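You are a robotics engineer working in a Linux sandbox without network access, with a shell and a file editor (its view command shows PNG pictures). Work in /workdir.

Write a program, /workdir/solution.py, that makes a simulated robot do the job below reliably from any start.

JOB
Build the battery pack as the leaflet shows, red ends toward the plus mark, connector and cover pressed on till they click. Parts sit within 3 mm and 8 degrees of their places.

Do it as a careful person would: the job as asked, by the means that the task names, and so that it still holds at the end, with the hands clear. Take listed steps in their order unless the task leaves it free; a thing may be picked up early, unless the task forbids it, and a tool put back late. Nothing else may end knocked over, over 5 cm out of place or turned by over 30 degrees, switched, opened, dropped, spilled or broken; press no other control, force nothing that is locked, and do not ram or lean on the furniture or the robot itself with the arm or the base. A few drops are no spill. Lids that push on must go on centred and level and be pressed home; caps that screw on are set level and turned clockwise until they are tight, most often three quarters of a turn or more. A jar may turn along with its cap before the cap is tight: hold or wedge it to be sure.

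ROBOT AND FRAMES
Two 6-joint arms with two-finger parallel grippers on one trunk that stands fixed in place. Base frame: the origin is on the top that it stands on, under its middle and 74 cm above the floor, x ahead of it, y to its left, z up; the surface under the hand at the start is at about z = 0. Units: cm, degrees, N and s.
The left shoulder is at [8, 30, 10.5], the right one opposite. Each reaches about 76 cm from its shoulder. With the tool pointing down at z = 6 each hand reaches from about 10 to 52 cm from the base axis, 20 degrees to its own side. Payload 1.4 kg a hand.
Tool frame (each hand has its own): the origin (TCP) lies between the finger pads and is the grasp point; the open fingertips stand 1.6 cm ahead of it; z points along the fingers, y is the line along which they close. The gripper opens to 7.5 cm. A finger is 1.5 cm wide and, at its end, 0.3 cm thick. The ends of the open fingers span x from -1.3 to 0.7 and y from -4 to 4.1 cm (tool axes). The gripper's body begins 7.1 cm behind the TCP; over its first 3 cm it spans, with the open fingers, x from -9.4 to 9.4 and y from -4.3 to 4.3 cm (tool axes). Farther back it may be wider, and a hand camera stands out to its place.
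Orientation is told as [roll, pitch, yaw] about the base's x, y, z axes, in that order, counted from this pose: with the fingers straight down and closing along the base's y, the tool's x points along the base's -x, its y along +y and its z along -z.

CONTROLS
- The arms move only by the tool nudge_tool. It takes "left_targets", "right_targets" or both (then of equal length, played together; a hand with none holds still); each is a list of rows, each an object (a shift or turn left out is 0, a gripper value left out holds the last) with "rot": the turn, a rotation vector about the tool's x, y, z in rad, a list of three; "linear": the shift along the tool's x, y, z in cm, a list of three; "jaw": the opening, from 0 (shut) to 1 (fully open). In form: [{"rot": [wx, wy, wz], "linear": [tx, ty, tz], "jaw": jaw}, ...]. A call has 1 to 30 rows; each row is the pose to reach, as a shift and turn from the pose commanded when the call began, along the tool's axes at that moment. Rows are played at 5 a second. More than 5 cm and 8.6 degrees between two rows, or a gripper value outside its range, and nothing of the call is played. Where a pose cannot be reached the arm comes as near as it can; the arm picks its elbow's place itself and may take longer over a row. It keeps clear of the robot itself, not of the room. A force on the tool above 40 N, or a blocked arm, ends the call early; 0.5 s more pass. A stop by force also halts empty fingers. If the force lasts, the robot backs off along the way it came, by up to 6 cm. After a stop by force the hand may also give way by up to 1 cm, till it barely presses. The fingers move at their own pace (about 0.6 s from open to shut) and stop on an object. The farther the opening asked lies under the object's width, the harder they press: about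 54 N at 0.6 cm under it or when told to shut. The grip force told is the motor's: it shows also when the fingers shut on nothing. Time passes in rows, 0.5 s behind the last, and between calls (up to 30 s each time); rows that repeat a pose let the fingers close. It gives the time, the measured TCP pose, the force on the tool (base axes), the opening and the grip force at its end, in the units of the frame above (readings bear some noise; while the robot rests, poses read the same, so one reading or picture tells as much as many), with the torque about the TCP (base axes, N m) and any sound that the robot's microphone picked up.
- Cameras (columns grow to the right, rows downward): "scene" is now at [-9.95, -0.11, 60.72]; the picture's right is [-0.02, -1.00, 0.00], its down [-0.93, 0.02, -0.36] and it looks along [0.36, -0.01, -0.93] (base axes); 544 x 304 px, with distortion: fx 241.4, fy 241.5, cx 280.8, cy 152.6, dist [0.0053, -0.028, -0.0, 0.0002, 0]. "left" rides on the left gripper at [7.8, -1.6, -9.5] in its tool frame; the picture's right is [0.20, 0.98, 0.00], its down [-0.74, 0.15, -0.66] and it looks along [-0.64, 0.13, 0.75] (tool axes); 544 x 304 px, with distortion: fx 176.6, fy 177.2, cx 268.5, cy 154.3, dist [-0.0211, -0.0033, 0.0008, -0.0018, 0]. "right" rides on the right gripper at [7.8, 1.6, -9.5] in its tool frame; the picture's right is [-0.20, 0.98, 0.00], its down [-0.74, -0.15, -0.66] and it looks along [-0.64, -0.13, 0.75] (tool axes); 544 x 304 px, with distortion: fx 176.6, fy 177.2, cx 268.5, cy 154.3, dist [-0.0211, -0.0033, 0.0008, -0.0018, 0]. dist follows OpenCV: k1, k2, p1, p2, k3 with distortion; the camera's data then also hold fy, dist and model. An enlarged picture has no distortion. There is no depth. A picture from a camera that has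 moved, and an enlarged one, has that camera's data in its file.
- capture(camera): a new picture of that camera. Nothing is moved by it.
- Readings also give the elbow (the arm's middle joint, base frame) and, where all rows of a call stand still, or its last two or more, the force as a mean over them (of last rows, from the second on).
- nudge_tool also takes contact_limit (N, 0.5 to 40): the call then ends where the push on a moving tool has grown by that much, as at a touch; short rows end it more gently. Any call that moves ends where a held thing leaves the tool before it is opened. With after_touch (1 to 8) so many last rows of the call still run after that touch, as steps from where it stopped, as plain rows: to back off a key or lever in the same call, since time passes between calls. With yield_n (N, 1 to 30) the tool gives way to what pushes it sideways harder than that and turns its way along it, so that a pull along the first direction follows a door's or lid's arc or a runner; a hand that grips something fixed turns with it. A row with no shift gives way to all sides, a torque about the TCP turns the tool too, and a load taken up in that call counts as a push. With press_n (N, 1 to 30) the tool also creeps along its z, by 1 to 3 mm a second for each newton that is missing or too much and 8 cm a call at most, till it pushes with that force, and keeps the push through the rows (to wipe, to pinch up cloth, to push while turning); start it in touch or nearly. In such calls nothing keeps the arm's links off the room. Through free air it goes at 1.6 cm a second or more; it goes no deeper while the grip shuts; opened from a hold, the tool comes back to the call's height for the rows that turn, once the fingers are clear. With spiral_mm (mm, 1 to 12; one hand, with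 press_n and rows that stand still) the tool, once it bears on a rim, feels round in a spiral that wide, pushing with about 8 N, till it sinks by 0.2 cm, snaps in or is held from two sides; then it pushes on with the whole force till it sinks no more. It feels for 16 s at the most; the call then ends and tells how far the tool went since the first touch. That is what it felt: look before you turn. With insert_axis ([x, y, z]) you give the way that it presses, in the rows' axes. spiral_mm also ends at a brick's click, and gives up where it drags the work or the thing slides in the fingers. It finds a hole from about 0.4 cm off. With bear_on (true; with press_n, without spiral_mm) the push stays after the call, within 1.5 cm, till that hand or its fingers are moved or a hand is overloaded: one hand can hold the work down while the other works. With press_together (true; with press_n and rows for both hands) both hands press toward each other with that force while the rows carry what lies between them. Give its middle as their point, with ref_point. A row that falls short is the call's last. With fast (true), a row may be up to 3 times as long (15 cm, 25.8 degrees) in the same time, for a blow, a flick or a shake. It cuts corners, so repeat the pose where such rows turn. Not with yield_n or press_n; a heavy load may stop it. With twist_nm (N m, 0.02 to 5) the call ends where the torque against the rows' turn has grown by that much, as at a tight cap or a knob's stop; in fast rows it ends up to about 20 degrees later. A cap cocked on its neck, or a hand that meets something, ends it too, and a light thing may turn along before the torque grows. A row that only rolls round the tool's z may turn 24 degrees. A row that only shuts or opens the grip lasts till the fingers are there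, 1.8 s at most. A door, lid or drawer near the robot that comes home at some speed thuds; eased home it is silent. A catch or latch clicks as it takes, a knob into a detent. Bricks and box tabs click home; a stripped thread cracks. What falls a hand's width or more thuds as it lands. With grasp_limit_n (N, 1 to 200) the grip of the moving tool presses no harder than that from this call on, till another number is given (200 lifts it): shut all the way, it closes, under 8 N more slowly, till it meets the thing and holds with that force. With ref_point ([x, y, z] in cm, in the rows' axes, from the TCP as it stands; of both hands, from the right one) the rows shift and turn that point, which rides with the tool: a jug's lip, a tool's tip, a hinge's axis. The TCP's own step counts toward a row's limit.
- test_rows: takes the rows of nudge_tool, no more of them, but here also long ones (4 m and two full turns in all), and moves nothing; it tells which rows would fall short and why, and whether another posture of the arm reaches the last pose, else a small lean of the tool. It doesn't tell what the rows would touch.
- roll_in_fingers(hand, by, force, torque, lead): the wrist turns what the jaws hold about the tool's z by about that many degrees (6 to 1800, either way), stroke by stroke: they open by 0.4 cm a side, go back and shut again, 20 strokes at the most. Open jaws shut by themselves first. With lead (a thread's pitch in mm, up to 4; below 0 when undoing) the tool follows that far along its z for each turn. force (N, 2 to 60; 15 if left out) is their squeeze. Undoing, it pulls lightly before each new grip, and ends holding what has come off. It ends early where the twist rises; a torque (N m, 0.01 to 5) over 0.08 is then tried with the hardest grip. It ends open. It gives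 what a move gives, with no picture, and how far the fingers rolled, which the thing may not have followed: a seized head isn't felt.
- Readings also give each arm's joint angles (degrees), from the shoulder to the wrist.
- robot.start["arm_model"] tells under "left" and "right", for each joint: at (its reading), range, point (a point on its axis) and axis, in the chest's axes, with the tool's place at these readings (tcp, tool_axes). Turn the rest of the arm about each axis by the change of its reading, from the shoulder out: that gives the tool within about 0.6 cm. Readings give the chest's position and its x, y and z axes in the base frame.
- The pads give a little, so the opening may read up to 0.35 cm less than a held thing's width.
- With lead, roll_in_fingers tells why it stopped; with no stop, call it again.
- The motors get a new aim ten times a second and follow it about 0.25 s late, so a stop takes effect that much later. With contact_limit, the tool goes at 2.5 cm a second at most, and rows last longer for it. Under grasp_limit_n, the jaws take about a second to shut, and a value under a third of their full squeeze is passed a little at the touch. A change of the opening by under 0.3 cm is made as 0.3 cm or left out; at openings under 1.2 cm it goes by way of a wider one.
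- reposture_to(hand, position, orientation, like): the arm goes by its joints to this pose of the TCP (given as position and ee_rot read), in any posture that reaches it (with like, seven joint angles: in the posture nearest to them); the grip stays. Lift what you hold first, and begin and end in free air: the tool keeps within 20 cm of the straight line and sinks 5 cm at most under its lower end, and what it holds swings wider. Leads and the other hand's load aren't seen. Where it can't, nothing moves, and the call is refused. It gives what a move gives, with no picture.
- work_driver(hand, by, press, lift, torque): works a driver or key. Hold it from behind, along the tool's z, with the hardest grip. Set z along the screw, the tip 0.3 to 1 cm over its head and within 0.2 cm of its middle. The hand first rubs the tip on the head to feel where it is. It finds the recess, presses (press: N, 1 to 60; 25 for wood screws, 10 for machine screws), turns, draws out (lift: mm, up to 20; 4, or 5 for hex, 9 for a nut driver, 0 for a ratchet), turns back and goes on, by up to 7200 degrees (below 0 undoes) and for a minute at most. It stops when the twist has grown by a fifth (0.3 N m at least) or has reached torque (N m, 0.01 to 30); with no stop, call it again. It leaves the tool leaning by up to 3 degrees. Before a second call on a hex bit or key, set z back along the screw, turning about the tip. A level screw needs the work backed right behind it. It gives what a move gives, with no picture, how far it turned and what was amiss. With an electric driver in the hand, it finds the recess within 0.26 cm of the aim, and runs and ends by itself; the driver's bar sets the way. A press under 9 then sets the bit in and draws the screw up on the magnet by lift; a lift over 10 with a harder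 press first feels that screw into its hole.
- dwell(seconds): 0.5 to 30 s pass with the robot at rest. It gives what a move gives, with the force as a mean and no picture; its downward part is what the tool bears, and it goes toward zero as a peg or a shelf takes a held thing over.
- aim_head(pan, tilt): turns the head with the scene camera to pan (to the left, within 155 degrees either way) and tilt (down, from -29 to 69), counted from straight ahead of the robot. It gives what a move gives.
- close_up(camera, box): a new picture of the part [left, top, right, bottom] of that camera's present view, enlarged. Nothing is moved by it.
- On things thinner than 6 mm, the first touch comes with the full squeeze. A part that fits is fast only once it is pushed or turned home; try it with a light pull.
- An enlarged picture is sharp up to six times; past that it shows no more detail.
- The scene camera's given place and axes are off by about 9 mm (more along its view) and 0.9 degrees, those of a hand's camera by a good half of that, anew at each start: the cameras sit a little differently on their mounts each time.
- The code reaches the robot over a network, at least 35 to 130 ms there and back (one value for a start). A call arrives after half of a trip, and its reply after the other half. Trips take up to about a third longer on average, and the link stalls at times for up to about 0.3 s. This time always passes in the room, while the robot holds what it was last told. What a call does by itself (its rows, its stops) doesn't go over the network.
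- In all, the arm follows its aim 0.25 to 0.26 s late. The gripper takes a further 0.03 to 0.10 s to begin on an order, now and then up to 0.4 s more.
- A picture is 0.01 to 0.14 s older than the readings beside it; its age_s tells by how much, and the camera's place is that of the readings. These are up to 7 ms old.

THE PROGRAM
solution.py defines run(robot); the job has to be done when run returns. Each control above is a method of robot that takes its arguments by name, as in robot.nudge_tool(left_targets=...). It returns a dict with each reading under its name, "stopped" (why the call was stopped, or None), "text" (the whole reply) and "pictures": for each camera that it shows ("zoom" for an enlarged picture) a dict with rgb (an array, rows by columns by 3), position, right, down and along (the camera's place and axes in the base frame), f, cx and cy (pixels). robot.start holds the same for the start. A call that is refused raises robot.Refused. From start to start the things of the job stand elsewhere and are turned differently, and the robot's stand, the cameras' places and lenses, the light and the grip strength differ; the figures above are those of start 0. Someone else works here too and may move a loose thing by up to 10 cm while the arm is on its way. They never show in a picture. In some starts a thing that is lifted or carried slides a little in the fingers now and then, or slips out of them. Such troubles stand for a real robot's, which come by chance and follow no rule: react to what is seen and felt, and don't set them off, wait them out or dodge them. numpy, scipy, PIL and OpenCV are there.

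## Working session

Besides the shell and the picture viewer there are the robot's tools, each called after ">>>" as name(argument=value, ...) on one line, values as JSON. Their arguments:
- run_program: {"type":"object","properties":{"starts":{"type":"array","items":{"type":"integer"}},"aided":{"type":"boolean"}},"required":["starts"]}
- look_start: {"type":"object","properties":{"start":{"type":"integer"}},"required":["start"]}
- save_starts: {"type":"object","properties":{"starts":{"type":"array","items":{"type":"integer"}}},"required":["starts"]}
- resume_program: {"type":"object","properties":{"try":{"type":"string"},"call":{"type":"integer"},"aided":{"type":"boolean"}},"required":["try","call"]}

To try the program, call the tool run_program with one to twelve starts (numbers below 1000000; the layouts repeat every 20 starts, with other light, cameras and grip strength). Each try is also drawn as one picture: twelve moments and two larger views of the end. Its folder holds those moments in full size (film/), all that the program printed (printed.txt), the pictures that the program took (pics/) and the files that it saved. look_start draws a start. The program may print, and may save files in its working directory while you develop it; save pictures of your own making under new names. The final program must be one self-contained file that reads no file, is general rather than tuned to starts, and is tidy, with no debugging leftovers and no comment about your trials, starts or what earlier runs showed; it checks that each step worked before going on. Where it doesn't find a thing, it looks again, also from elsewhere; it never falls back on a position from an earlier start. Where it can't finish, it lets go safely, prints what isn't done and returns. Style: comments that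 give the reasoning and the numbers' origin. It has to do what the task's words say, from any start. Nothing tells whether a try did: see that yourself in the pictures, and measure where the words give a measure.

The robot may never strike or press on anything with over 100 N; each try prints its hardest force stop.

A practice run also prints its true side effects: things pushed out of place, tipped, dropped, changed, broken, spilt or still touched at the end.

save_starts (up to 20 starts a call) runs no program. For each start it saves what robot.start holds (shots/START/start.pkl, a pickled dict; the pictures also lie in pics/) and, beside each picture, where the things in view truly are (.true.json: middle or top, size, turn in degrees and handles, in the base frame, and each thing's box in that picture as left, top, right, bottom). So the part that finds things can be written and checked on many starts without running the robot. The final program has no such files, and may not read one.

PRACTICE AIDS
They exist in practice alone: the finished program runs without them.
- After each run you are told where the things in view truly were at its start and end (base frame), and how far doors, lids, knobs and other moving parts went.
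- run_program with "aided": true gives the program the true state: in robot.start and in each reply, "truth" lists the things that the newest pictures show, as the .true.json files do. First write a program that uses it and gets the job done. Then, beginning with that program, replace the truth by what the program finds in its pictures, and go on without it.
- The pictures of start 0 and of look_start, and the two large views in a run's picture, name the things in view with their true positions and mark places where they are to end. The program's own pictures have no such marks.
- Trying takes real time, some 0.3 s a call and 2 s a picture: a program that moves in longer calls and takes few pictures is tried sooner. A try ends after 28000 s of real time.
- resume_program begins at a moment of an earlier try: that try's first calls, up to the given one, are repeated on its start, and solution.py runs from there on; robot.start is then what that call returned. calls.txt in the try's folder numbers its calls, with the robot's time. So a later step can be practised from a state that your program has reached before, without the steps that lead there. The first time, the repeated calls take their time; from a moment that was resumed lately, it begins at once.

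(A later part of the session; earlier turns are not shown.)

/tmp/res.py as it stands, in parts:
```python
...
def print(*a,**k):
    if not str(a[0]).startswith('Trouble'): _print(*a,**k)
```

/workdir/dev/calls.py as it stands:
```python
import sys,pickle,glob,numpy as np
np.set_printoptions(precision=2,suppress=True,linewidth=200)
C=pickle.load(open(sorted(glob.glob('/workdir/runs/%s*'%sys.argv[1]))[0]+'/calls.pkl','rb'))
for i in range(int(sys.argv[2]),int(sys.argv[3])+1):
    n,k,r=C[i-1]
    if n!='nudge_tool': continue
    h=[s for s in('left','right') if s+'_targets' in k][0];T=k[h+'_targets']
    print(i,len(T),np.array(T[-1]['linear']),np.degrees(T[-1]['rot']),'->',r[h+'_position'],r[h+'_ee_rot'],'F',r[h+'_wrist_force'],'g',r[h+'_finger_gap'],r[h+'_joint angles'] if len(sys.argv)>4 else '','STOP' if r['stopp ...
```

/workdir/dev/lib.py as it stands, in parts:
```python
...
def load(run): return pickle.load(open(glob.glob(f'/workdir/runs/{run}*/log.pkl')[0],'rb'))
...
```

>>> run_program(starts=[5101,5104,5107,5110,5112,5113,5117,5119], aided=true)

```text
start 5101: the program ran to its end; ended at 1979 s after 1304 calls; force stops 0; side effects: none; picture: runs/057_start5101/film.png
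truly, at the start (base frame, cm): battery cell middle [25.9, 22.5, 1.5], turned 90.0 degrees; battery cell middle [25.9, 17.9, 1.5], turned 90.0 degrees; battery cell middle [25.9, 13.3, 1.5], turned 90.0 degrees; battery cell middle [25.9, 8.7, 1.5], turned 90.0 degrees; battery cell middle [25.9, 4.1, 1.5], turned 90.0 degrees; battery cell middle [25.9, -0.5, 1.5], turned 90.0 degrees; blue contact plate middle [25.9, -16.9, 1.4], turned -90.0 degrees; white contact plate middle [25.9, -6.5, 1.4], turned -90.0 degrees; white contact plate middle [25.9, -22.1, 1.4], turned -90.0 degrees; red contact plate middle [25.9, -11.7, 1.4], turned -90.0 degrees; protection board middle [43.1, -19.0, 0.9], turned -109.0 degrees; battery connector middle [43.5, 13.5, 0.8], turned -179.0 degrees; battery cover middle [50.0, 9.8, 0.6], turned -92.0 degrees; lid hinge middle [38.9, 36.0, 1.4], turned 0.0 degrees; coin cell middle [31.4, 33.0, 1.0], turned -90.0 degrees; lid hinge middle [38.9, 41.0, 1.4], turned 0.0 degrees
truly, at the end (base frame, cm): 
RuntimeError('stuck2')

start 5104: the program ran to its end; ended at 2090 s after 1415 calls; force stops 0; side effects: none; picture: runs/057_start5104/film.png
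truly, at the start (base frame, cm): battery cell middle [25.9, 22.5, 1.5], turned 90.0 degrees; battery cell middle [25.9, 17.9, 1.5], turned 90.0 degrees; battery cell middle [25.9, 13.3, 1.5], turned 90.0 degrees; battery cell middle [25.9, 8.7, 1.5], turned 90.0 degrees; battery cell middle [25.9, 4.1, 1.5], turned 90.0 degrees; battery cell middle [26.0, -2.7, 1.4], turned 91.0 degrees; blue contact plate middle [25.9, -16.9, 1.4], turned -90.0 degrees; white contact plate middle [25.9, -6.5, 1.4], turned -90.0 degrees; white contact plate middle [25.9, -22.1, 1.4], turned -90.0 degrees; red contact plate middle [25.9, -11.7, 1.4], turned -90.0 degrees; protection board middle [30.1, -30.4, 0.9], turned -137.0 degrees; battery connector middle [43.8, -20.3, 0.8], turned 152.0 degrees; battery cover middle [47.7, 15.3, 0.6], turned -85.0 degrees; lid hinge middle [38.9, 36.0, 1.4], turned 0.0 degrees; coin cell middle [31.4, 33.0, 1.0], turned -90.0 degrees; lid hinge middle [38.9, 41.0, 1.4], turned 0.0 degrees
truly, at the end (base frame, cm): battery cell middle [39.1, 7.0, 2.1], turned 0.0 degrees; battery cell middle [39.0, -7.0, 2.1], turned -179.0 degrees; battery cell middle [36.8, 7.0, 2.1], turned 180.0 degrees; battery cell middle [36.9, -7.0, 2.1], turned 0.0 degrees; battery cell middle [38.9, 0.1, 2.1], turned 0.0 degrees; battery cell middle [36.8, 0.0, 2.1], turned 180.0 degrees; protection board middle [40.6, 0.0, 2.1], turned -90.0 degrees; battery connector middle [41.6, -12.3, 2.1], turned 99.0 degrees; battery cover middle [47.7, 15.3, 0.6], turned -85.0 degrees; leaflet middle [64.4, -3.5, 13.3], turned -91.0 degrees
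RuntimeError('stuck2')

start 5107: the program ran to its end; ended at 1422 s after 968 calls; force stops 0; side effects: none; picture: runs/057_start5107/film.png
truly, at the start (base frame, cm): battery cell middle [25.9, 12.5, 1.5], turned 90.0 degrees; battery cell middle [25.9, 7.9, 1.5], turned 90.0 degrees; battery cell middle [25.9, 3.3, 1.5], turned 90.0 degrees; battery cell middle [25.9, -1.3, 1.5], turned 90.0 degrees; battery cell middle [25.9, -5.9, 1.5], turned 90.0 degrees; battery cell middle [25.9, -10.5, 1.5], turned 90.0 degrees; blue contact plate middle [25.9, -26.9, 1.4], turned -90.0 degrees; white contact plate middle [25.9, -16.5, 1.4], turned -90.0 degrees; white contact plate middle [25.9, -32.1, 1.4], turned -90.0 degrees; red contact plate middle [25.9, -21.7, 1.4], turned -90.0 degrees; protection board middle [40.0, -38.7, 0.9], turned 41.0 degrees; battery connector middle [17.6, -11.9, 0.8], turned -51.0 degrees; battery cover middle [46.9, 5.7, 0.6], turned -80.0 degrees; lid hinge middle [38.9, 31.0, 1.4], turned 0.0 degrees; lid hinge middle [38.9, 26.0, 1.4], turned 0.0 degrees; speaker middle [38.9, 37.3, 1.4], turned -90.0 degrees
truly, at the end (base frame, cm): battery cell middle [36.7, -2.8, 2.1], turned 0.0 degrees; battery cell middle [39.0, -2.9, 2.1], turned 180.0 degrees; battery cell middle [39.0, -17.1, 2.1], turned 180.0 degrees; battery cell middle [36.7, -17.2, 2.1], turned 180.0 degrees; battery cell middle [39.0, -9.9, 2.1], turned 0.0 degrees; battery cell middle [36.7, -10.0, 2.1], turned -180.0 degrees; protection board middle [40.6, -10.0, 2.1], turned 90.0 degrees; battery connector middle [38.3, -22.3, 2.0], turned -90.0 degrees; battery cover middle [42.5, -5.2, 2.1], turned -82.0 degrees; memory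 stick middle [24.6, 40.0, 1.0], turned -90.0 degrees; processor middle [31.4, 41.8, 1.0], turned 0.0 degrees; radio card middle [31.4, 35.0, 1.0], turned -90.0 degrees; memory stick middle [24.6, 29.8, 1.0], turned -90.0 degrees; speaker middle [38.9, 42.5, 1.4], turned -90.0 degrees; speaker middle [38.9, 37.3, 1.4], turned -90.0 degrees; port board middle [31.4, 28.5, 1.3], turned -90.0 degrees
RuntimeError('stuck')

start 5110: the program ran to its end; ended at 397 s after 226 calls; force stops 0; side effects: none; picture: runs/057_start5110/film.png
truly, at the start (base frame, cm): battery cell middle [20.9, 17.5, 1.5], turned 90.0 degrees; battery cell middle [20.9, 12.9, 1.5], turned 90.0 degrees; battery cell middle [21.3, 8.3, 1.5], turned 90.0 degrees; battery cell middle [20.9, 3.7, 1.5], turned 90.0 degrees; battery cell middle [20.9, -0.9, 1.5], turned 90.0 degrees; battery cell middle [20.9, -5.5, 1.5], turned 90.0 degrees; blue contact plate middle [20.9, -21.9, 1.4], turned -90.0 degrees; white contact plate middle [20.9, -11.5, 1.4], turned -90.0 degrees; white contact plate middle [20.9, -27.1, 1.4], turned -90.0 degrees; red contact plate middle [20.9, -16.7, 1.4], turned -90.0 degrees; protection board middle [34.1, -25.4, 0.9], turned 1.0 degrees; battery connector middle [26.9, -33.5, 0.8], turned -146.0 degrees; battery cover middle [42.2, 6.8, 0.6], turned -86.0 degrees; lid hinge middle [33.9, 31.0, 1.4], turned 0.0 degrees; lid hinge middle [33.9, 36.0, 1.4], turned 0.0 degrees; flat battery middle [42.4, 41.0, 1.3], turned -90.0 degrees
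truly, at the end (base frame, cm): battery cell middle [20.9, 17.5, 1.5], turned 90.0 degrees; battery cell middle [20.9, 12.9, 1.5], turned 90.0 degrees; battery cell middle [21.3, 8.3, 1.5], turned 90.0 degrees; battery cell middle [20.9, 3.7, 1.5], turned 90.0 degrees; battery cell middle [20.9, -0.9, 1.5], turned 90.0 degrees; battery cell middle [20.9, -5.5, 1.5], turned 90.0 degrees; blue contact plate middle [10.8, 9.0, 0.9], turned 90.0 degrees; white contact plate middle [20.9, -11.5, 1.4], turned -90.0 degrees; white contact plate middle [20.9, -27.1, 1.4], turned -90.0 degrees; red contact plate middle [20.9, -16.7, 1.4], turned -90.0 degrees; protection board middle [35.7, -5.0, 2.1], turned -90.0 degrees; battery connector middle [26.9, -33.5, 0.8], turned -146.0 degrees; battery cover middle [42.2, 6.8, 0.6], turned -86.0 degrees; memory stick middle [19.6, 45.0, 1.0], turned -90.0 degrees; processor middle [26.4, 46.8, 1.0], turned 0.0 degrees; radio card middle [26.4, 40.0, 1.0], turned -90.0 degrees
RuntimeError('stuck')

start 5112: the program ran to its end; ended at 2181 s after 1456 calls; force stops 0; side effects: none; picture: runs/057_start5112/film.png
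truly, at the start (base frame, cm): battery cell middle [20.9, 22.5, 1.5], turned 90.0 degrees; battery cell middle [20.9, 17.9, 1.5], turned 90.0 degrees; battery cell middle [20.9, 13.3, 1.5], turned 90.0 degrees; battery cell middle [20.8, 8.7, 1.5], turned 90.0 degrees; battery cell middle [20.9, 4.1, 1.5], turned 90.0 degrees; battery cell middle [20.9, -0.5, 1.5], turned 90.0 degrees; blue contact plate middle [20.9, -16.9, 1.4], turned -90.0 degrees; white contact plate middle [20.9, -6.5, 1.4], turned -90.0 degrees; white contact plate middle [20.9, -22.1, 1.4], turned -90.0 degrees; red contact plate middle [20.9, -11.7, 1.4], turned -90.0 degrees; protection board middle [33.4, -23.6, 0.9], turned 29.0 degrees; battery connector middle [8.2, 2.0, 0.8], turned 35.0 degrees; battery cover middle [43.9, 9.0, 0.6], turned -90.0 degrees; lid hinge middle [33.9, 36.0, 1.4], turned 0.0 degrees; lid hinge middle [33.9, 41.0, 1.4], turned 0.0 degrees; coin cell middle [26.4, 33.0, 1.0], turned -90.0 degrees
truly, at the end (base frame, cm): battery cell middle [31.7, -7.0, 2.1], turned -180.0 degrees; battery cell middle [34.0, 7.2, 2.1], turned -179.0 degrees; battery cell middle [31.7, 7.2, 2.1], turned 180.0 degrees; battery cell middle [33.9, 0.1, 2.1], turned 0.0 degrees; battery cell middle [34.1, -7.0, 2.1], turned 0.0 degrees; battery cell middle [31.7, 0.1, 2.1], turned -180.0 degrees; red contact plate middle [32.9, -10.6, 2.1], turned 90.0 degrees; protection board middle [35.7, 0.3, 2.6], turned 89.0 degrees; battery connector middle [33.3, -12.5, 2.1], turned -89.0 degrees; battery cover middle [43.9, 9.0, 0.6], turned -90.0 degrees; memory stick middle [19.6, 39.8, 1.0], turned -90.0 degrees; port board middle [26.4, 38.5, 1.3], turned -90.0 degrees; coin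 cell middle [26.4, 33.0, 1.0], turned -90.0 degrees; radio card middle [26.4, 45.0, 1.0], turned -90.0 degrees; memory stick middle [19.6, 50.0, 1.0], turned -90.0 degrees; lid hinge middle [33.9, 36.0, 1.4], turned 0.0 degrees
RuntimeError('stuck2')

start 5113: the program ran to its end; ended at 284 s after 160 calls; force stops 0; side effects: none; picture: runs/057_start5113/film.png
truly, at the start (base frame, cm): battery cell middle [25.9, 27.5, 1.5], turned 90.0 degrees; battery cell middle [25.9, 22.9, 1.5], turned 90.0 degrees; battery cell middle [25.9, 18.3, 1.5], turned 90.0 degrees; battery cell middle [25.9, 13.7, 1.5], turned 90.0 degrees; battery cell middle [25.9, 9.1, 1.5], turned 90.0 degrees; battery cell middle [25.6, 2.6, 1.4], turned 86.0 degrees; white contact plate middle [25.9, -17.1, 1.4], turned -90.0 degrees; protection board middle [36.4, -21.8, 0.9], turned -100.0 degrees; battery connector middle [26.9, -28.6, 0.8], turned 124.0 degrees; battery cover middle [48.3, 15.2, 0.6], turned -89.0 degrees; lid hinge middle [38.9, 41.0, 1.4], turned 0.0 degrees; coin cell middle [31.4, 38.0, 1.0], turned -90.0 degrees; port board middle [31.4, 43.5, 1.3], turned -90.0 degrees; lid hinge middle [38.9, 46.0, 1.4], turned 0.0 degrees; memory stick middle [24.6, 44.8, 1.0], turned -90.0 degrees; radio card middle [31.4, 50.0, 1.0], turned -90.0 degrees
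truly, at the end (base frame, cm): battery cell middle [25.9, 27.5, 1.5], turned 90.0 degrees; battery cell middle [25.9, 22.9, 1.5], turned 90.0 degrees; battery cell middle [25.9, 18.3, 1.5], turned 90.0 degrees; battery cell middle [25.9, 13.7, 1.5], turned 90.0 degrees; battery cell middle [25.9, 9.1, 1.5], turned 90.0 degrees; battery cell middle [25.6, 2.6, 1.4], turned 86.0 degrees; blue contact plate middle [25.9, -11.9, 1.4], turned -90.0 degrees; white contact plate middle [25.9, -17.1, 1.4], turned -90.0 degrees; protection board middle [43.7, -2.8, 0.3], turned -89.0 degrees; battery connector middle [26.9, -28.6, 0.8], turned 124.0 degrees; battery cover middle [48.3, 15.2, 0.6], turned -89.0 degrees; memory stick middle [24.6, 55.0, 1.0], turned -90.0 degrees; memory stick middle [24.6, 44.8, 1.0], turned -90.0 degrees; radio card middle [31.4, 50.0, 1.0], turned -90.0 degrees; processor middle [31.4, 56.8, 1.0], turned 0.0 degrees; port board middle [31.4, 43.5, 1.3], turned -90.0 degrees
RuntimeError('stuck')

start 5117: the program ran to its end; ended at 701 s after 427 calls; force stops 0; side effects: none; picture: runs/057_start5117/film.png
truly, at the start (base frame, cm): battery cell middle [25.9, 22.5, 1.5], turned 90.0 degrees; battery cell middle [25.9, 17.9, 1.5], turned 90.0 degrees; battery cell middle [25.9, 13.3, 1.5], turned 90.0 degrees; battery cell middle [25.9, 8.7, 1.5], turned 90.0 degrees; battery cell middle [25.8, 4.1, 1.5], turned 90.0 degrees; battery cell middle [26.3, -2.8, 1.4], turned 92.0 degrees; blue contact plate middle [25.9, -16.9, 1.4], turned -90.0 degrees; white contact plate middle [25.9, -6.5, 1.4], turned -90.0 degrees; white contact plate middle [25.9, -22.1, 1.4], turned -90.0 degrees; red contact plate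 middle [25.9, -11.7, 1.4], turned -90.0 degrees; protection board middle [43.9, -25.7, 0.9], turned -87.0 degrees; battery connector middle [34.0, -18.7, 0.8], turned -13.0 degrees; battery cover middle [48.5, 13.1, 0.6], turned -88.0 degrees; lid hinge middle [38.9, 36.0, 1.4], turned 0.0 degrees; coin cell middle [31.4, 33.0, 1.0], turned -90.0 degrees; lid hinge middle [38.9, 41.0, 1.4], turned 0.0 degrees
truly, at the end (base frame, cm): battery cell middle [25.9, 22.5, 1.5], turned 90.0 degrees; battery cell middle [25.9, 17.9, 1.5], turned 90.0 degrees; battery cell middle [25.9, 13.3, 1.5], turned 90.0 degrees; battery cell middle [25.9, 8.7, 1.5], turned 90.0 degrees; battery cell middle [25.8, 4.1, 1.5], turned 90.0 degrees; battery cell middle [26.3, -4.8, 1.4], turned -91.0 degrees; blue contact plate middle [37.9, 10.6, 2.1], turned -90.0 degrees; white contact plate middle [12.6, 8.3, 0.2], turned 91.0 degrees; white contact plate middle [25.9, -22.1, 1.4], turned -90.0 degrees; red contact plate middle [25.9, -11.7, 1.4], turned -90.0 degrees; protection board middle [40.7, 0.0, 2.1], turned -90.0 degrees; battery connector middle [34.0, -18.7, 0.8], turned -13.0 degrees; battery cover middle [48.5, 13.1, 0.6], turned -88.0 degrees; memory stick middle [24.6, 50.0, 1.0], turned -90.0 degrees; memory stick middle [24.6, 39.8, 1.0], turned -90.0 degrees; processor middle [31.4, 51.8, 1.0], turned 0.0 degrees
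RuntimeError('stuck')

start 5119: the program ran to its end; ended at 1715 s after 1168 calls; force stops 0; side effects: none; picture: runs/057_start5119/film.png
truly, at the start (base frame, cm): battery cell middle [20.9, 17.5, 1.5], turned 90.0 degrees; battery cell middle [20.9, 12.9, 1.5], turned 90.0 degrees; battery cell middle [20.9, 8.3, 1.5], turned 90.0 degrees; battery cell middle [20.9, 3.7, 1.5], turned 90.0 degrees; battery cell middle [20.9, -0.9, 1.5], turned 90.0 degrees; battery cell middle [20.9, -5.5, 1.5], turned 90.0 degrees; blue contact plate middle [20.9, -21.9, 1.4], turned -90.0 degrees; white contact plate middle [20.9, -11.5, 1.4], turned -90.0 degrees; white contact plate middle [20.9, -27.1, 1.4], turned -90.0 degrees; red contact plate middle [20.9, -16.7, 1.4], turned -90.0 degrees; protection board middle [1.8, -13.0, 0.9], turned -32.0 degrees; battery connector middle [38.5, -33.7, 0.8], turned 22.0 degrees; battery cover middle [43.4, 17.9, 0.7], turned -94.0 degrees; lid hinge middle [33.9, 31.0, 1.4], turned 0.0 degrees; lid hinge middle [33.9, 36.0, 1.4], turned 0.0 degrees; flat battery middle [42.4, 41.0, 1.3], turned -90.0 degrees
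truly, at the end (base frame, cm): battery connector middle [33.3, -17.3, 2.0], turned 90.0 degrees; battery cover middle [33.3, -5.0, 2.8], turned -90.0 degrees; memory stick middle [19.6, 45.0, 1.0], turned -90.0 degrees; processor middle [26.4, 46.8, 1.0], turned 0.0 degrees; radio card middle [26.4, 40.0, 1.0], turned -90.0 degrees; memory stick middle [19.6, 34.8, 1.0], turned -90.0 degrees; speaker middle [33.9, 47.5, 1.4], turned -90.0 degrees; speaker middle [33.9, 42.3, 1.4], turned -90.0 degrees; port board middle [26.4, 33.5, 1.3], turned -90.0 degrees; lid hinge middle [33.9, 36.0, 1.4], turned 0.0 degrees; coin cell middle [26.4, 28.0, 1.0], turned -90.0 degrees; lid hinge middle [33.9, 31.0, 1.4], turned 0.0 degrees; flat battery middle [42.4, 41.0, 1.3], turned -90.0 degrees
The pack is built.
```

```bash
cd /workdir; for d in runs/0[3-5]*_start*; do if [ -f $d/notes.txt ] && ! grep -q "DROP" $d/notes.txt; then echo $(grep -c "slipped out" $d/notes.txt); fi; done | sort | uniq -c; for s in 5101 5104 5107 5110 5112 5113 5117 5119; do echo "== $s drops: $(grep -c DROP runs/057_start$s/notes.txt)"; tac runs/057_start$s/notes.txt | awk '{print} /DROP/{exit}' | tac | grep -E "DROP|TROUBLE|located|fetch|hand over" | head -9 | cut -c1-150; done
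```

```text
    177 0
      3 1
== 5101 drops: 9
[748] DROP connector mid 4 16
[750] TROUBLE the connector has slipped out of the fingers
[764]    located []
[809] TROUBLE no grasp brings the connector to its seat
[854] TROUBLE no grasp brings the connector to its seat
[899] TROUBLE no grasp brings the connector to its seat
[944] TROUBLE no grasp brings the connector to its seat
[989] TROUBLE no grasp brings the connector to its seat
[1034] TROUBLE no grasp brings the connector to its seat
== 5104 drops: 10
[885] DROP connector trim 4 5
[887] TROUBLE the connector has slipped out of the fingers
[901]    located [(0.28, True, 0.8, -12.2, 2.3), (0.27, True, 0.8, -12.2, 2.3), (0.26, True, 0.8, -12.2, 2.3), (0.26, True, 0.8, -12.2, 2.3)]
[901]    fetch right 1.2 [-0.52  0.    1.72] [ 0.14 -0.   -0.99] 2.5 [  0.8  -12.25   2.25] [ 0.08 -0.71  0.7 ]
[909] TROUBLE the fingers didn't close on the connector
[923]    located [(0.22, True, 0.7, -12.2, 2.3), (0.22, True, 0.7, -12.2, 2.3), (0.22, True, 0.7, -12.2, 2.3), (0.22, True, 0.7, -12.2, 2.3)]
[923]    fetch right 0.5 [0.   0.52 1.72] [-0.   -0.14 -0.99] 3.1 [  0.72 -12.18   2.31] [-0.03 -0.77  0.64]
[931] TROUBLE the fingers didn't close on the connector
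[945]    located [(0.17, True, 3.5, -12.2, 1.5), (0.17, True, 3.3, -12.3, 2.2), (0.16, True, 3.5, -12.2, 1.5), (0.15, True, 3.3, -12.3, 2.2)]
== 5107 drops: 10
[902] DROP cover mid 5 8
[904] TROUBLE the cover has slipped out of the fingers
[919]    located [(0.5, True, 4.3, 4.8, 2.1), (0.48, True, 4.3, 5.0, 2.1), (0.45, True, 4.3, 4.9, 2.1), (0.27, True, 4.3, 5.0, 1.9)]
[919] TROUBLE no grasp reaches the cover
[934]    located [(0.64, True, 4.4, 4.7, 2.0), (0.64, True, 4.4, 4.7, 2.0), (0.29, True, -0.5, -40.7, -2.6), (0.28, True, -0.6, -40.8, -2.6)]
[934] TROUBLE no grasp reaches the cover
[948]    located [(0.5, True, 4.3, 4.5, 1.8), (0.5, True, 4.3, 4.5, 1.8), (0.49, True, 4.3, 4.5, 1.8), (0.25, True, 4.3, 4.4, 1.8)]
[948] TROUBLE no grasp reaches the cover
[962]    located [(0.51, True, 4.3, 4.5, 1.8), (0.51, True, 4.3, 4.5, 1.8), (0.51, True, 4.3, 4.5, 1.8), (0.51, True, 4.3, 4.5, 1.8)]
== 5110 drops: 2
[179] DROP blue plate mid 15 23
[181] TROUBLE the blue plate has slipped out of the fingers
[195]    located [(0.66, True, -0.9, 1.1, 2.9), (0.66, True, -0.9, 1.1, 2.9), (0.66, True, -0.9, 1.1, 2.9), (0.66, True, -0.9, 1.1, 2.9)]
[195]    fetch right 1.2 [-0.3   0.    1.78] [ 0.  0. -1.] -1.2 [-0.91  1.1   2.94] [0.01 0.   1.  ]
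[208] TROUBLE the blue plate has slipped out of the fingers
[212] TROUBLE the arm was stopped on its way
[215] TROUBLE the arm was stopped on its way
[219] TROUBLE the arm was stopped on its way
== 5112 drops: 9
[898] DROP connector end 0 1
[900] TROUBLE the connector has slipped out of the fingers
[916]    located [(0.14, True, -0.1, -12.3, 2.4)]
[961] TROUBLE no grasp brings the connector to its seat
[1006] TROUBLE no grasp brings the connector to its seat
[1051] TROUBLE no grasp brings the connector to its seat
[1096] TROUBLE no grasp brings the connector to its seat
[1141] TROUBLE no grasp brings the connector to its seat
[1186] TROUBLE no grasp brings the connector to its seat
== 5113 drops: 1
[68] DROP board mid 13 19
[70] TROUBLE the board has slipped out of the fingers
[84]    located [(0.56, False, 5.5, -7.8, 0.2), (0.55, False, 5.5, -7.8, 0.2), (0.55, False, 5.5, -7.8, 0.2), (0.55, False, 5.5, -7.8, 0.2)]
[84]    fetch right 1.2 [-5.92  0.    1.44] [ 0.14 -0.   -0.99] 7.8 [ 5.46 -7.82  0.25] [ 0.02 -0.    1.  ]
[91] TROUBLE the fingers didn't close on the board
[105]    located [(0.5, False, 5.5, -7.8, 0.2), (0.5, False, 5.5, -7.8, 0.2), (0.5, False, 5.5, -7.8, 0.2), (0.5, False, 5.5, -7.8, 0.2)]
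[105]    fetch right 1.2 [-5.33  0.    1.53] [ 0.14  0.   -0.99] 9.5 [ 5.45 -7.8   0.24] [0.02 0.   1.  ]
[112] TROUBLE the fingers didn't close on the board
[126]    located [(0.52, False, 5.5, -7.8, 0.2), (0.52, False, 5.5, -7.8, 0.2), (0.52, False, 5.5, -7.8, 0.2), (0.52, False, 5.5, -7.8, 0.2)]
== 5117 drops: 3
[298] DROP white plate mid 3 7
[300] TROUBLE the white plate has slipped out of the fingers
[314]    located [(0.64, False, -8.1, -0.7, 1.0), (0.63, False, -8.1, -0.7, 1.0), (0.55, True, -8.2, -1.5, 0.6), (0.53, True, -8.2, -1.5, 0.6)]
[314]    fetch left 1.2 [ 0.92 -0.    1.46] [ 0.28 -0.   -0.96] 1.3 [-8.13 -0.71  0.99] [0.12 0.52 0.85]
[321] TROUBLE the fingers didn't close on the white plate
[335]    located [(0.38, True, -8.2, -1.2, 0.4), (0.34, True, -8.2, -1.2, 0.4), (0.28, True, -9.1, -1.4, 1.9), (0.23, True, -9.1, -1.4, 1.9)]
[335]    fetch left 1.2 [-0.08  0.    1.8 ] [-0.14  0.   -0.99] 0.8 [-8.22 -1.19  0.42] [0.13 0.   0.99]
[342] TROUBLE the fingers didn't close on the white plate
[356]    located [(0.6, False, 3.0, 8.0, 2.0), (0.6, False, 3.0, 8.0, 2.0), (0.57, True, -8.1, -0.0, -0.4), (0.53, True, -8.1, -0.0, -0.4)]
== 5119 drops: 10
[1091] DROP cover lift 1 5
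[1093] TROUBLE the cover has slipped out of the fingers
[1107]    located [(0.5, True, 10.1, 23.1, 0.6), (0.5, True, 10.1, 23.1, 0.6), (0.49, True, 10.1, 23.1, 0.6), (0.49, True, 10.1, 23.1, 0.6)]
```

```bash
cd /workdir && for d in runs/0[3-5]*_start*; do if [ -f $d/notes.txt ] && ! grep -q "DROP" $d/notes.txt && grep -q "slipped out" $d/notes.txt; then echo $d; grep -B4 "slipped out" $d/notes.txt | cut -c1-200; fi; done; echo; awk '/\[195\]/{f=1} f' runs/057_start5110/notes.txt | grep -v "locate " | head -24 | cut -c1-330
```

```text
runs/042_start68
[441]    last cover q1.00 n184 [-0.01  0.06 -0.05 -0.18  0.03 -0.07]
[444]    gap 0 -> 5.83 50.6
[445]    load q0.93 [ 0.05 -0.01  0.    0.    0.03 -0.  ] 
[446]    ! nudge_tool stopped in row 5 (right hand): the held thing left the tool; the commanded pose is now the measured one
[447] TROUBLE the cover has slipped out of the fingers
runs/042_start72
[72]    fit99 fitted jig q0.87 n1068 [-0.1   0.12 -0.08 -0.21  0.08  0.39  0.01]
[72]    load q0.50 [ 0.01 -0.01  0.   -0.    0.01  0.08] 
[72]    miss [0.18 0.15 2.33]
[73]    ! nudge_tool stopped in row 4 (right hand): the held thing left the tool; the commanded pose is now the measured one
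[74] TROUBLE the board has slipped out of the fingers
runs/050_start1020
[594]    last cover q0.97 n241 [ 0.02 -0.16 -0.07 -0.08 -0.    0.04]
[601]    trimmed [-0.01  0.05 -0.66  0.46  0.34  0.03]
[602]    gap 0 -> 5.85 54.4
[603]    load q0.67 [-0.04  0.05 -0.   -0.01  0.   -1.52] 
[604] TROUBLE the cover has slipped out of the fingers

[195]    located [(0.66, True, -0.9, 1.1, 2.9), (0.66, True, -0.9, 1.1, 2.9), (0.66, True, -0.9, 1.1, 2.9), (0.66, True, -0.9, 1.1, 2.9)]
[195]    fetch right 1.2 [-0.3   0.    1.78] [ 0.  0. -1.] -1.2 [-0.91  1.1   2.94] [0.01 0.   1.  ]
[201]    gap 0 -> 0.29 53.6
[203]    load q0.56 [-0.02 -0.    0.   -0.01 -0.   -0.08] 
[205] set_down right t=434
[207]    ! nudge_tool stopped in row 6 (right hand): the held thing left the tool; the commanded pose is now the measured one
[208] TROUBLE the blue plate has slipped out of the fingers
[210] retrieve t=442
[211]    ! nudge_tool stopped in row 19 (right hand): the arm was blocked (arm near the robot's body); the commanded pose is now the measured one
[212] TROUBLE the arm was stopped on its way
[214] retrieve t=452
[215]    ! nudge_tool right hand out of reach, approached as far as the arm can: row 1 (row 1: the arm would meet the robot's body; short by 0.3 cm and 3.0 degrees)
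[215] TROUBLE the arm was stopped on its way
[217] retrieve t=465
[218]    ! nudge_tool right hand out of reach, approached as far as the arm can: row 8 (row 8: the arm would meet the robot's body; short by 0.4 cm and 5.0 degrees)
[219] TROUBLE the arm was stopped on its way
[225] Traceback (most recent call last):
  File "solution.py", line 2124, in run
    try: _run(robot)
         ~~~~^^^^^^^
  File "solution.py", line 2028, in run
    job.build()
    ~~~~~~~~~^^
  File "solution.py", line 1998, in build
```

```bash
cd /workdir && python3 dev/calls.py 057_start5110 203 209 | cut -c1-150; for s in 5112 5101; do tac runs/057_start$s/notes.txt | awk '{print} /DROP/{exit}' | tac | grep -E "identify conn|survey|TROUBLE|comb" | head -16 | cut -c1-170; done; python3 - <<'E'
import pickle
for s,name in((5112,'board'),(5112,'connector'),(5101,'connector')):
    C=pickle.load(open(f'/workdir/runs/057_start{s}/calls.pkl','rb'));last=None
    for i,c in enumerate(C):
        if c[0]!='close_up' or (name=='connector' and i<700): continue
        for t in c[2].get('truth',[]):
            if name in t['name'] and 'port' not in t['name']:
                k=(tuple(t['centre']),t.get('tilt'))
                if last is None or max(abs(a-b) for a,b in zip(k[0],last[0]))>.25: print(s,i,name,k,t['yaw']);last=k
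E
```

```text
204 1 [ 0. -0.  0.] [ 0. -0. -0.] -> [16.3, 51.74, 12.11] [0.0, -0.2, 64.8] F [0.3, 0.8, -0.1] g 7.25  
205 1 [ 0.02 -0.02 -0.42] [ 0.  0. -0.] -> [32.59, -4.96, 7.6] [-3.2, 3.5, 0.7] F [-0.5, -0.6, -1.0] g 0.29  
206 30 [19.63 12.94  1.18] [ -6.45  -2.34 179.61] -> [12.83, 7.71, 7.15] [4.6, 1.0, -179.2] F [0.2, 0.1, -0.1] g 0.29  
207 6 [-0.07 -0.27  3.89] [ 0. -0. -0.] -> [12.73, 7.76, 3.71] [4.0, 1.0, -178.8] F [0.2, 1.4, 2.1] g 0.0  STOP
209 1 [ 0. -0.  0.] [ 0. -0. -0.] -> [16.3, 51.74, 12.11] [0.0, -0.2, 64.8] F [-0.7, -0.7, -0.4] g 7.25  
[900] TROUBLE the connector has slipped out of the fingers
[930]    identify connector []
[930] survey base [-35.1    1.13   0.02] 3 2 [('cover', 10.8, 8.9)]
[930] comb t=1404
[937]    identify connector [(0.18, 2.2, -16.1)]
[943]    identify connector [(0.21, 2.3, -15.6)]
[949]    identify connector []
[955]    identify connector [(0.1, 0.9, -14.1), (0.09, -0.4, -13.1)]
[961]    identify connector [(0.41, 33.8, 11.1)]
[961] TROUBLE no grasp brings the connector to its seat
[975]    identify connector []
[975] survey base [-35.1    1.13   0.02] 3 2 [('cover', 10.8, 8.9)]
[975] comb t=1534
[982]    identify connector [(0.18, 2.3, -16.1)]
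[988]    identify connector [(0.2, 2.3, -15.6)]
[994]    identify connector []
[750] TROUBLE the connector has slipped out of the fingers
[778]    identify connector []
[778] survey base [-38.14   0.13   0.01] 3 2 [('cover', 11.7, 9.8)]
[778] comb t=1289
[785]    identify connector []
[791]    identify connector [(0.07, 7.2, 5.4), (0.06, 6.2, 6.3), (0.07, 4.8, 7.1), (0.11, 3.8, 8.1)]
[797]    identify connector [(0.1, 6.2, 5.0), (0.08, 3.8, 6.2), (0.03, 6.2, 4.4)]
[803]    identify connector []
[809]    identify connector [(0.36, 36.9, 17.2)]
[809] TROUBLE no grasp brings the connector to its seat
[823]    identify connector []
[823] survey base [-38.14   0.13   0.01] 3 2 [('cover', 11.7, 9.8)]
[823] comb t=1382
[830]    identify connector []
[836]    identify connector [(0.09, 6.5, 6.2), (0.06, 6.1, 6.3), (0.1, 3.5, 7.8)]
[842]    identify connector [(0.07, 6.4, 5.0), (0.06, 4.3, 5.9), (0.09, 6.0, 4.1), (0.04, 4.6, 6.6)]
5112 5 board ((33.4, -23.6, 0.9), 0) 29.0
5112 69 board ((35.8, -0.1, 5.6), 1) 89.0
5112 75 board ((35.7, -0.1, 2.1), 0) 90.0
5112 120 board ((35.6, -0.1, 6.3), 11) 91.0
5112 132 board ((36.7, 25.7, 0.9), 0) 180.0
5112 168 board ((35.9, 0.3, 6.0), 1) 91.0
5112 171 board ((35.7, 0.3, 3.9), 1) 91.0
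5112 179 board ((35.6, 0.3, 2.6), 4) 90.0
5112 709 connector ((8.2, 2.0, 0.8), 0) 35.0
5112 905 connector ((33.3, -12.5, 2.1), 63) -89.0
```

```bash
cd /workdir; ls; wc -l dev/src/*; cat mk.sh
```

```text
__pycache__
dev
mk.sh
mont.py
notes.txt
pics
res.sh
runs
shots
solution.py
start0
    86 dev/src/00_head.py
   259 dev/src/10_shapes.py
   237 dev/src/20_vision.py
   187 dev/src/25_search.py
   303 dev/src/30_arm.py
   962 dev/src/40_job.py
  2034 total
#!/bin/bash
cd /workdir; if [ "$1" = final ]; then cat dev/src/*.py | sed '/^ *note(/d' > solution.py; else cat dev/src/*.py dev/hooks.py $@ > solution.py; fi; python3 -m py_compile solution.py
cd /tmp; OMP_NUM_THREADS=1 python3 - <<'E'
import pickle,runpy
g=runpy.run_path('/workdir/solution.py')
if 'note' in g: g['note']('x'); g['print']('ok') if 'print' in g else 0
import builtins,dis,types
def names(c):
    for i in dis.get_instructions(c):
        if i.opname=='LOAD_GLOBAL': yield i.argval
    for k in c.co_consts:
        if isinstance(k,types.CodeType): yield from names(k)
bad={n for n in names(compile(open('/workdir/solution.py').read(),'s','exec')) if n not in g and not hasattr(builtins,n)}
if bad: print('UNDEFINED',bad)
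E
```

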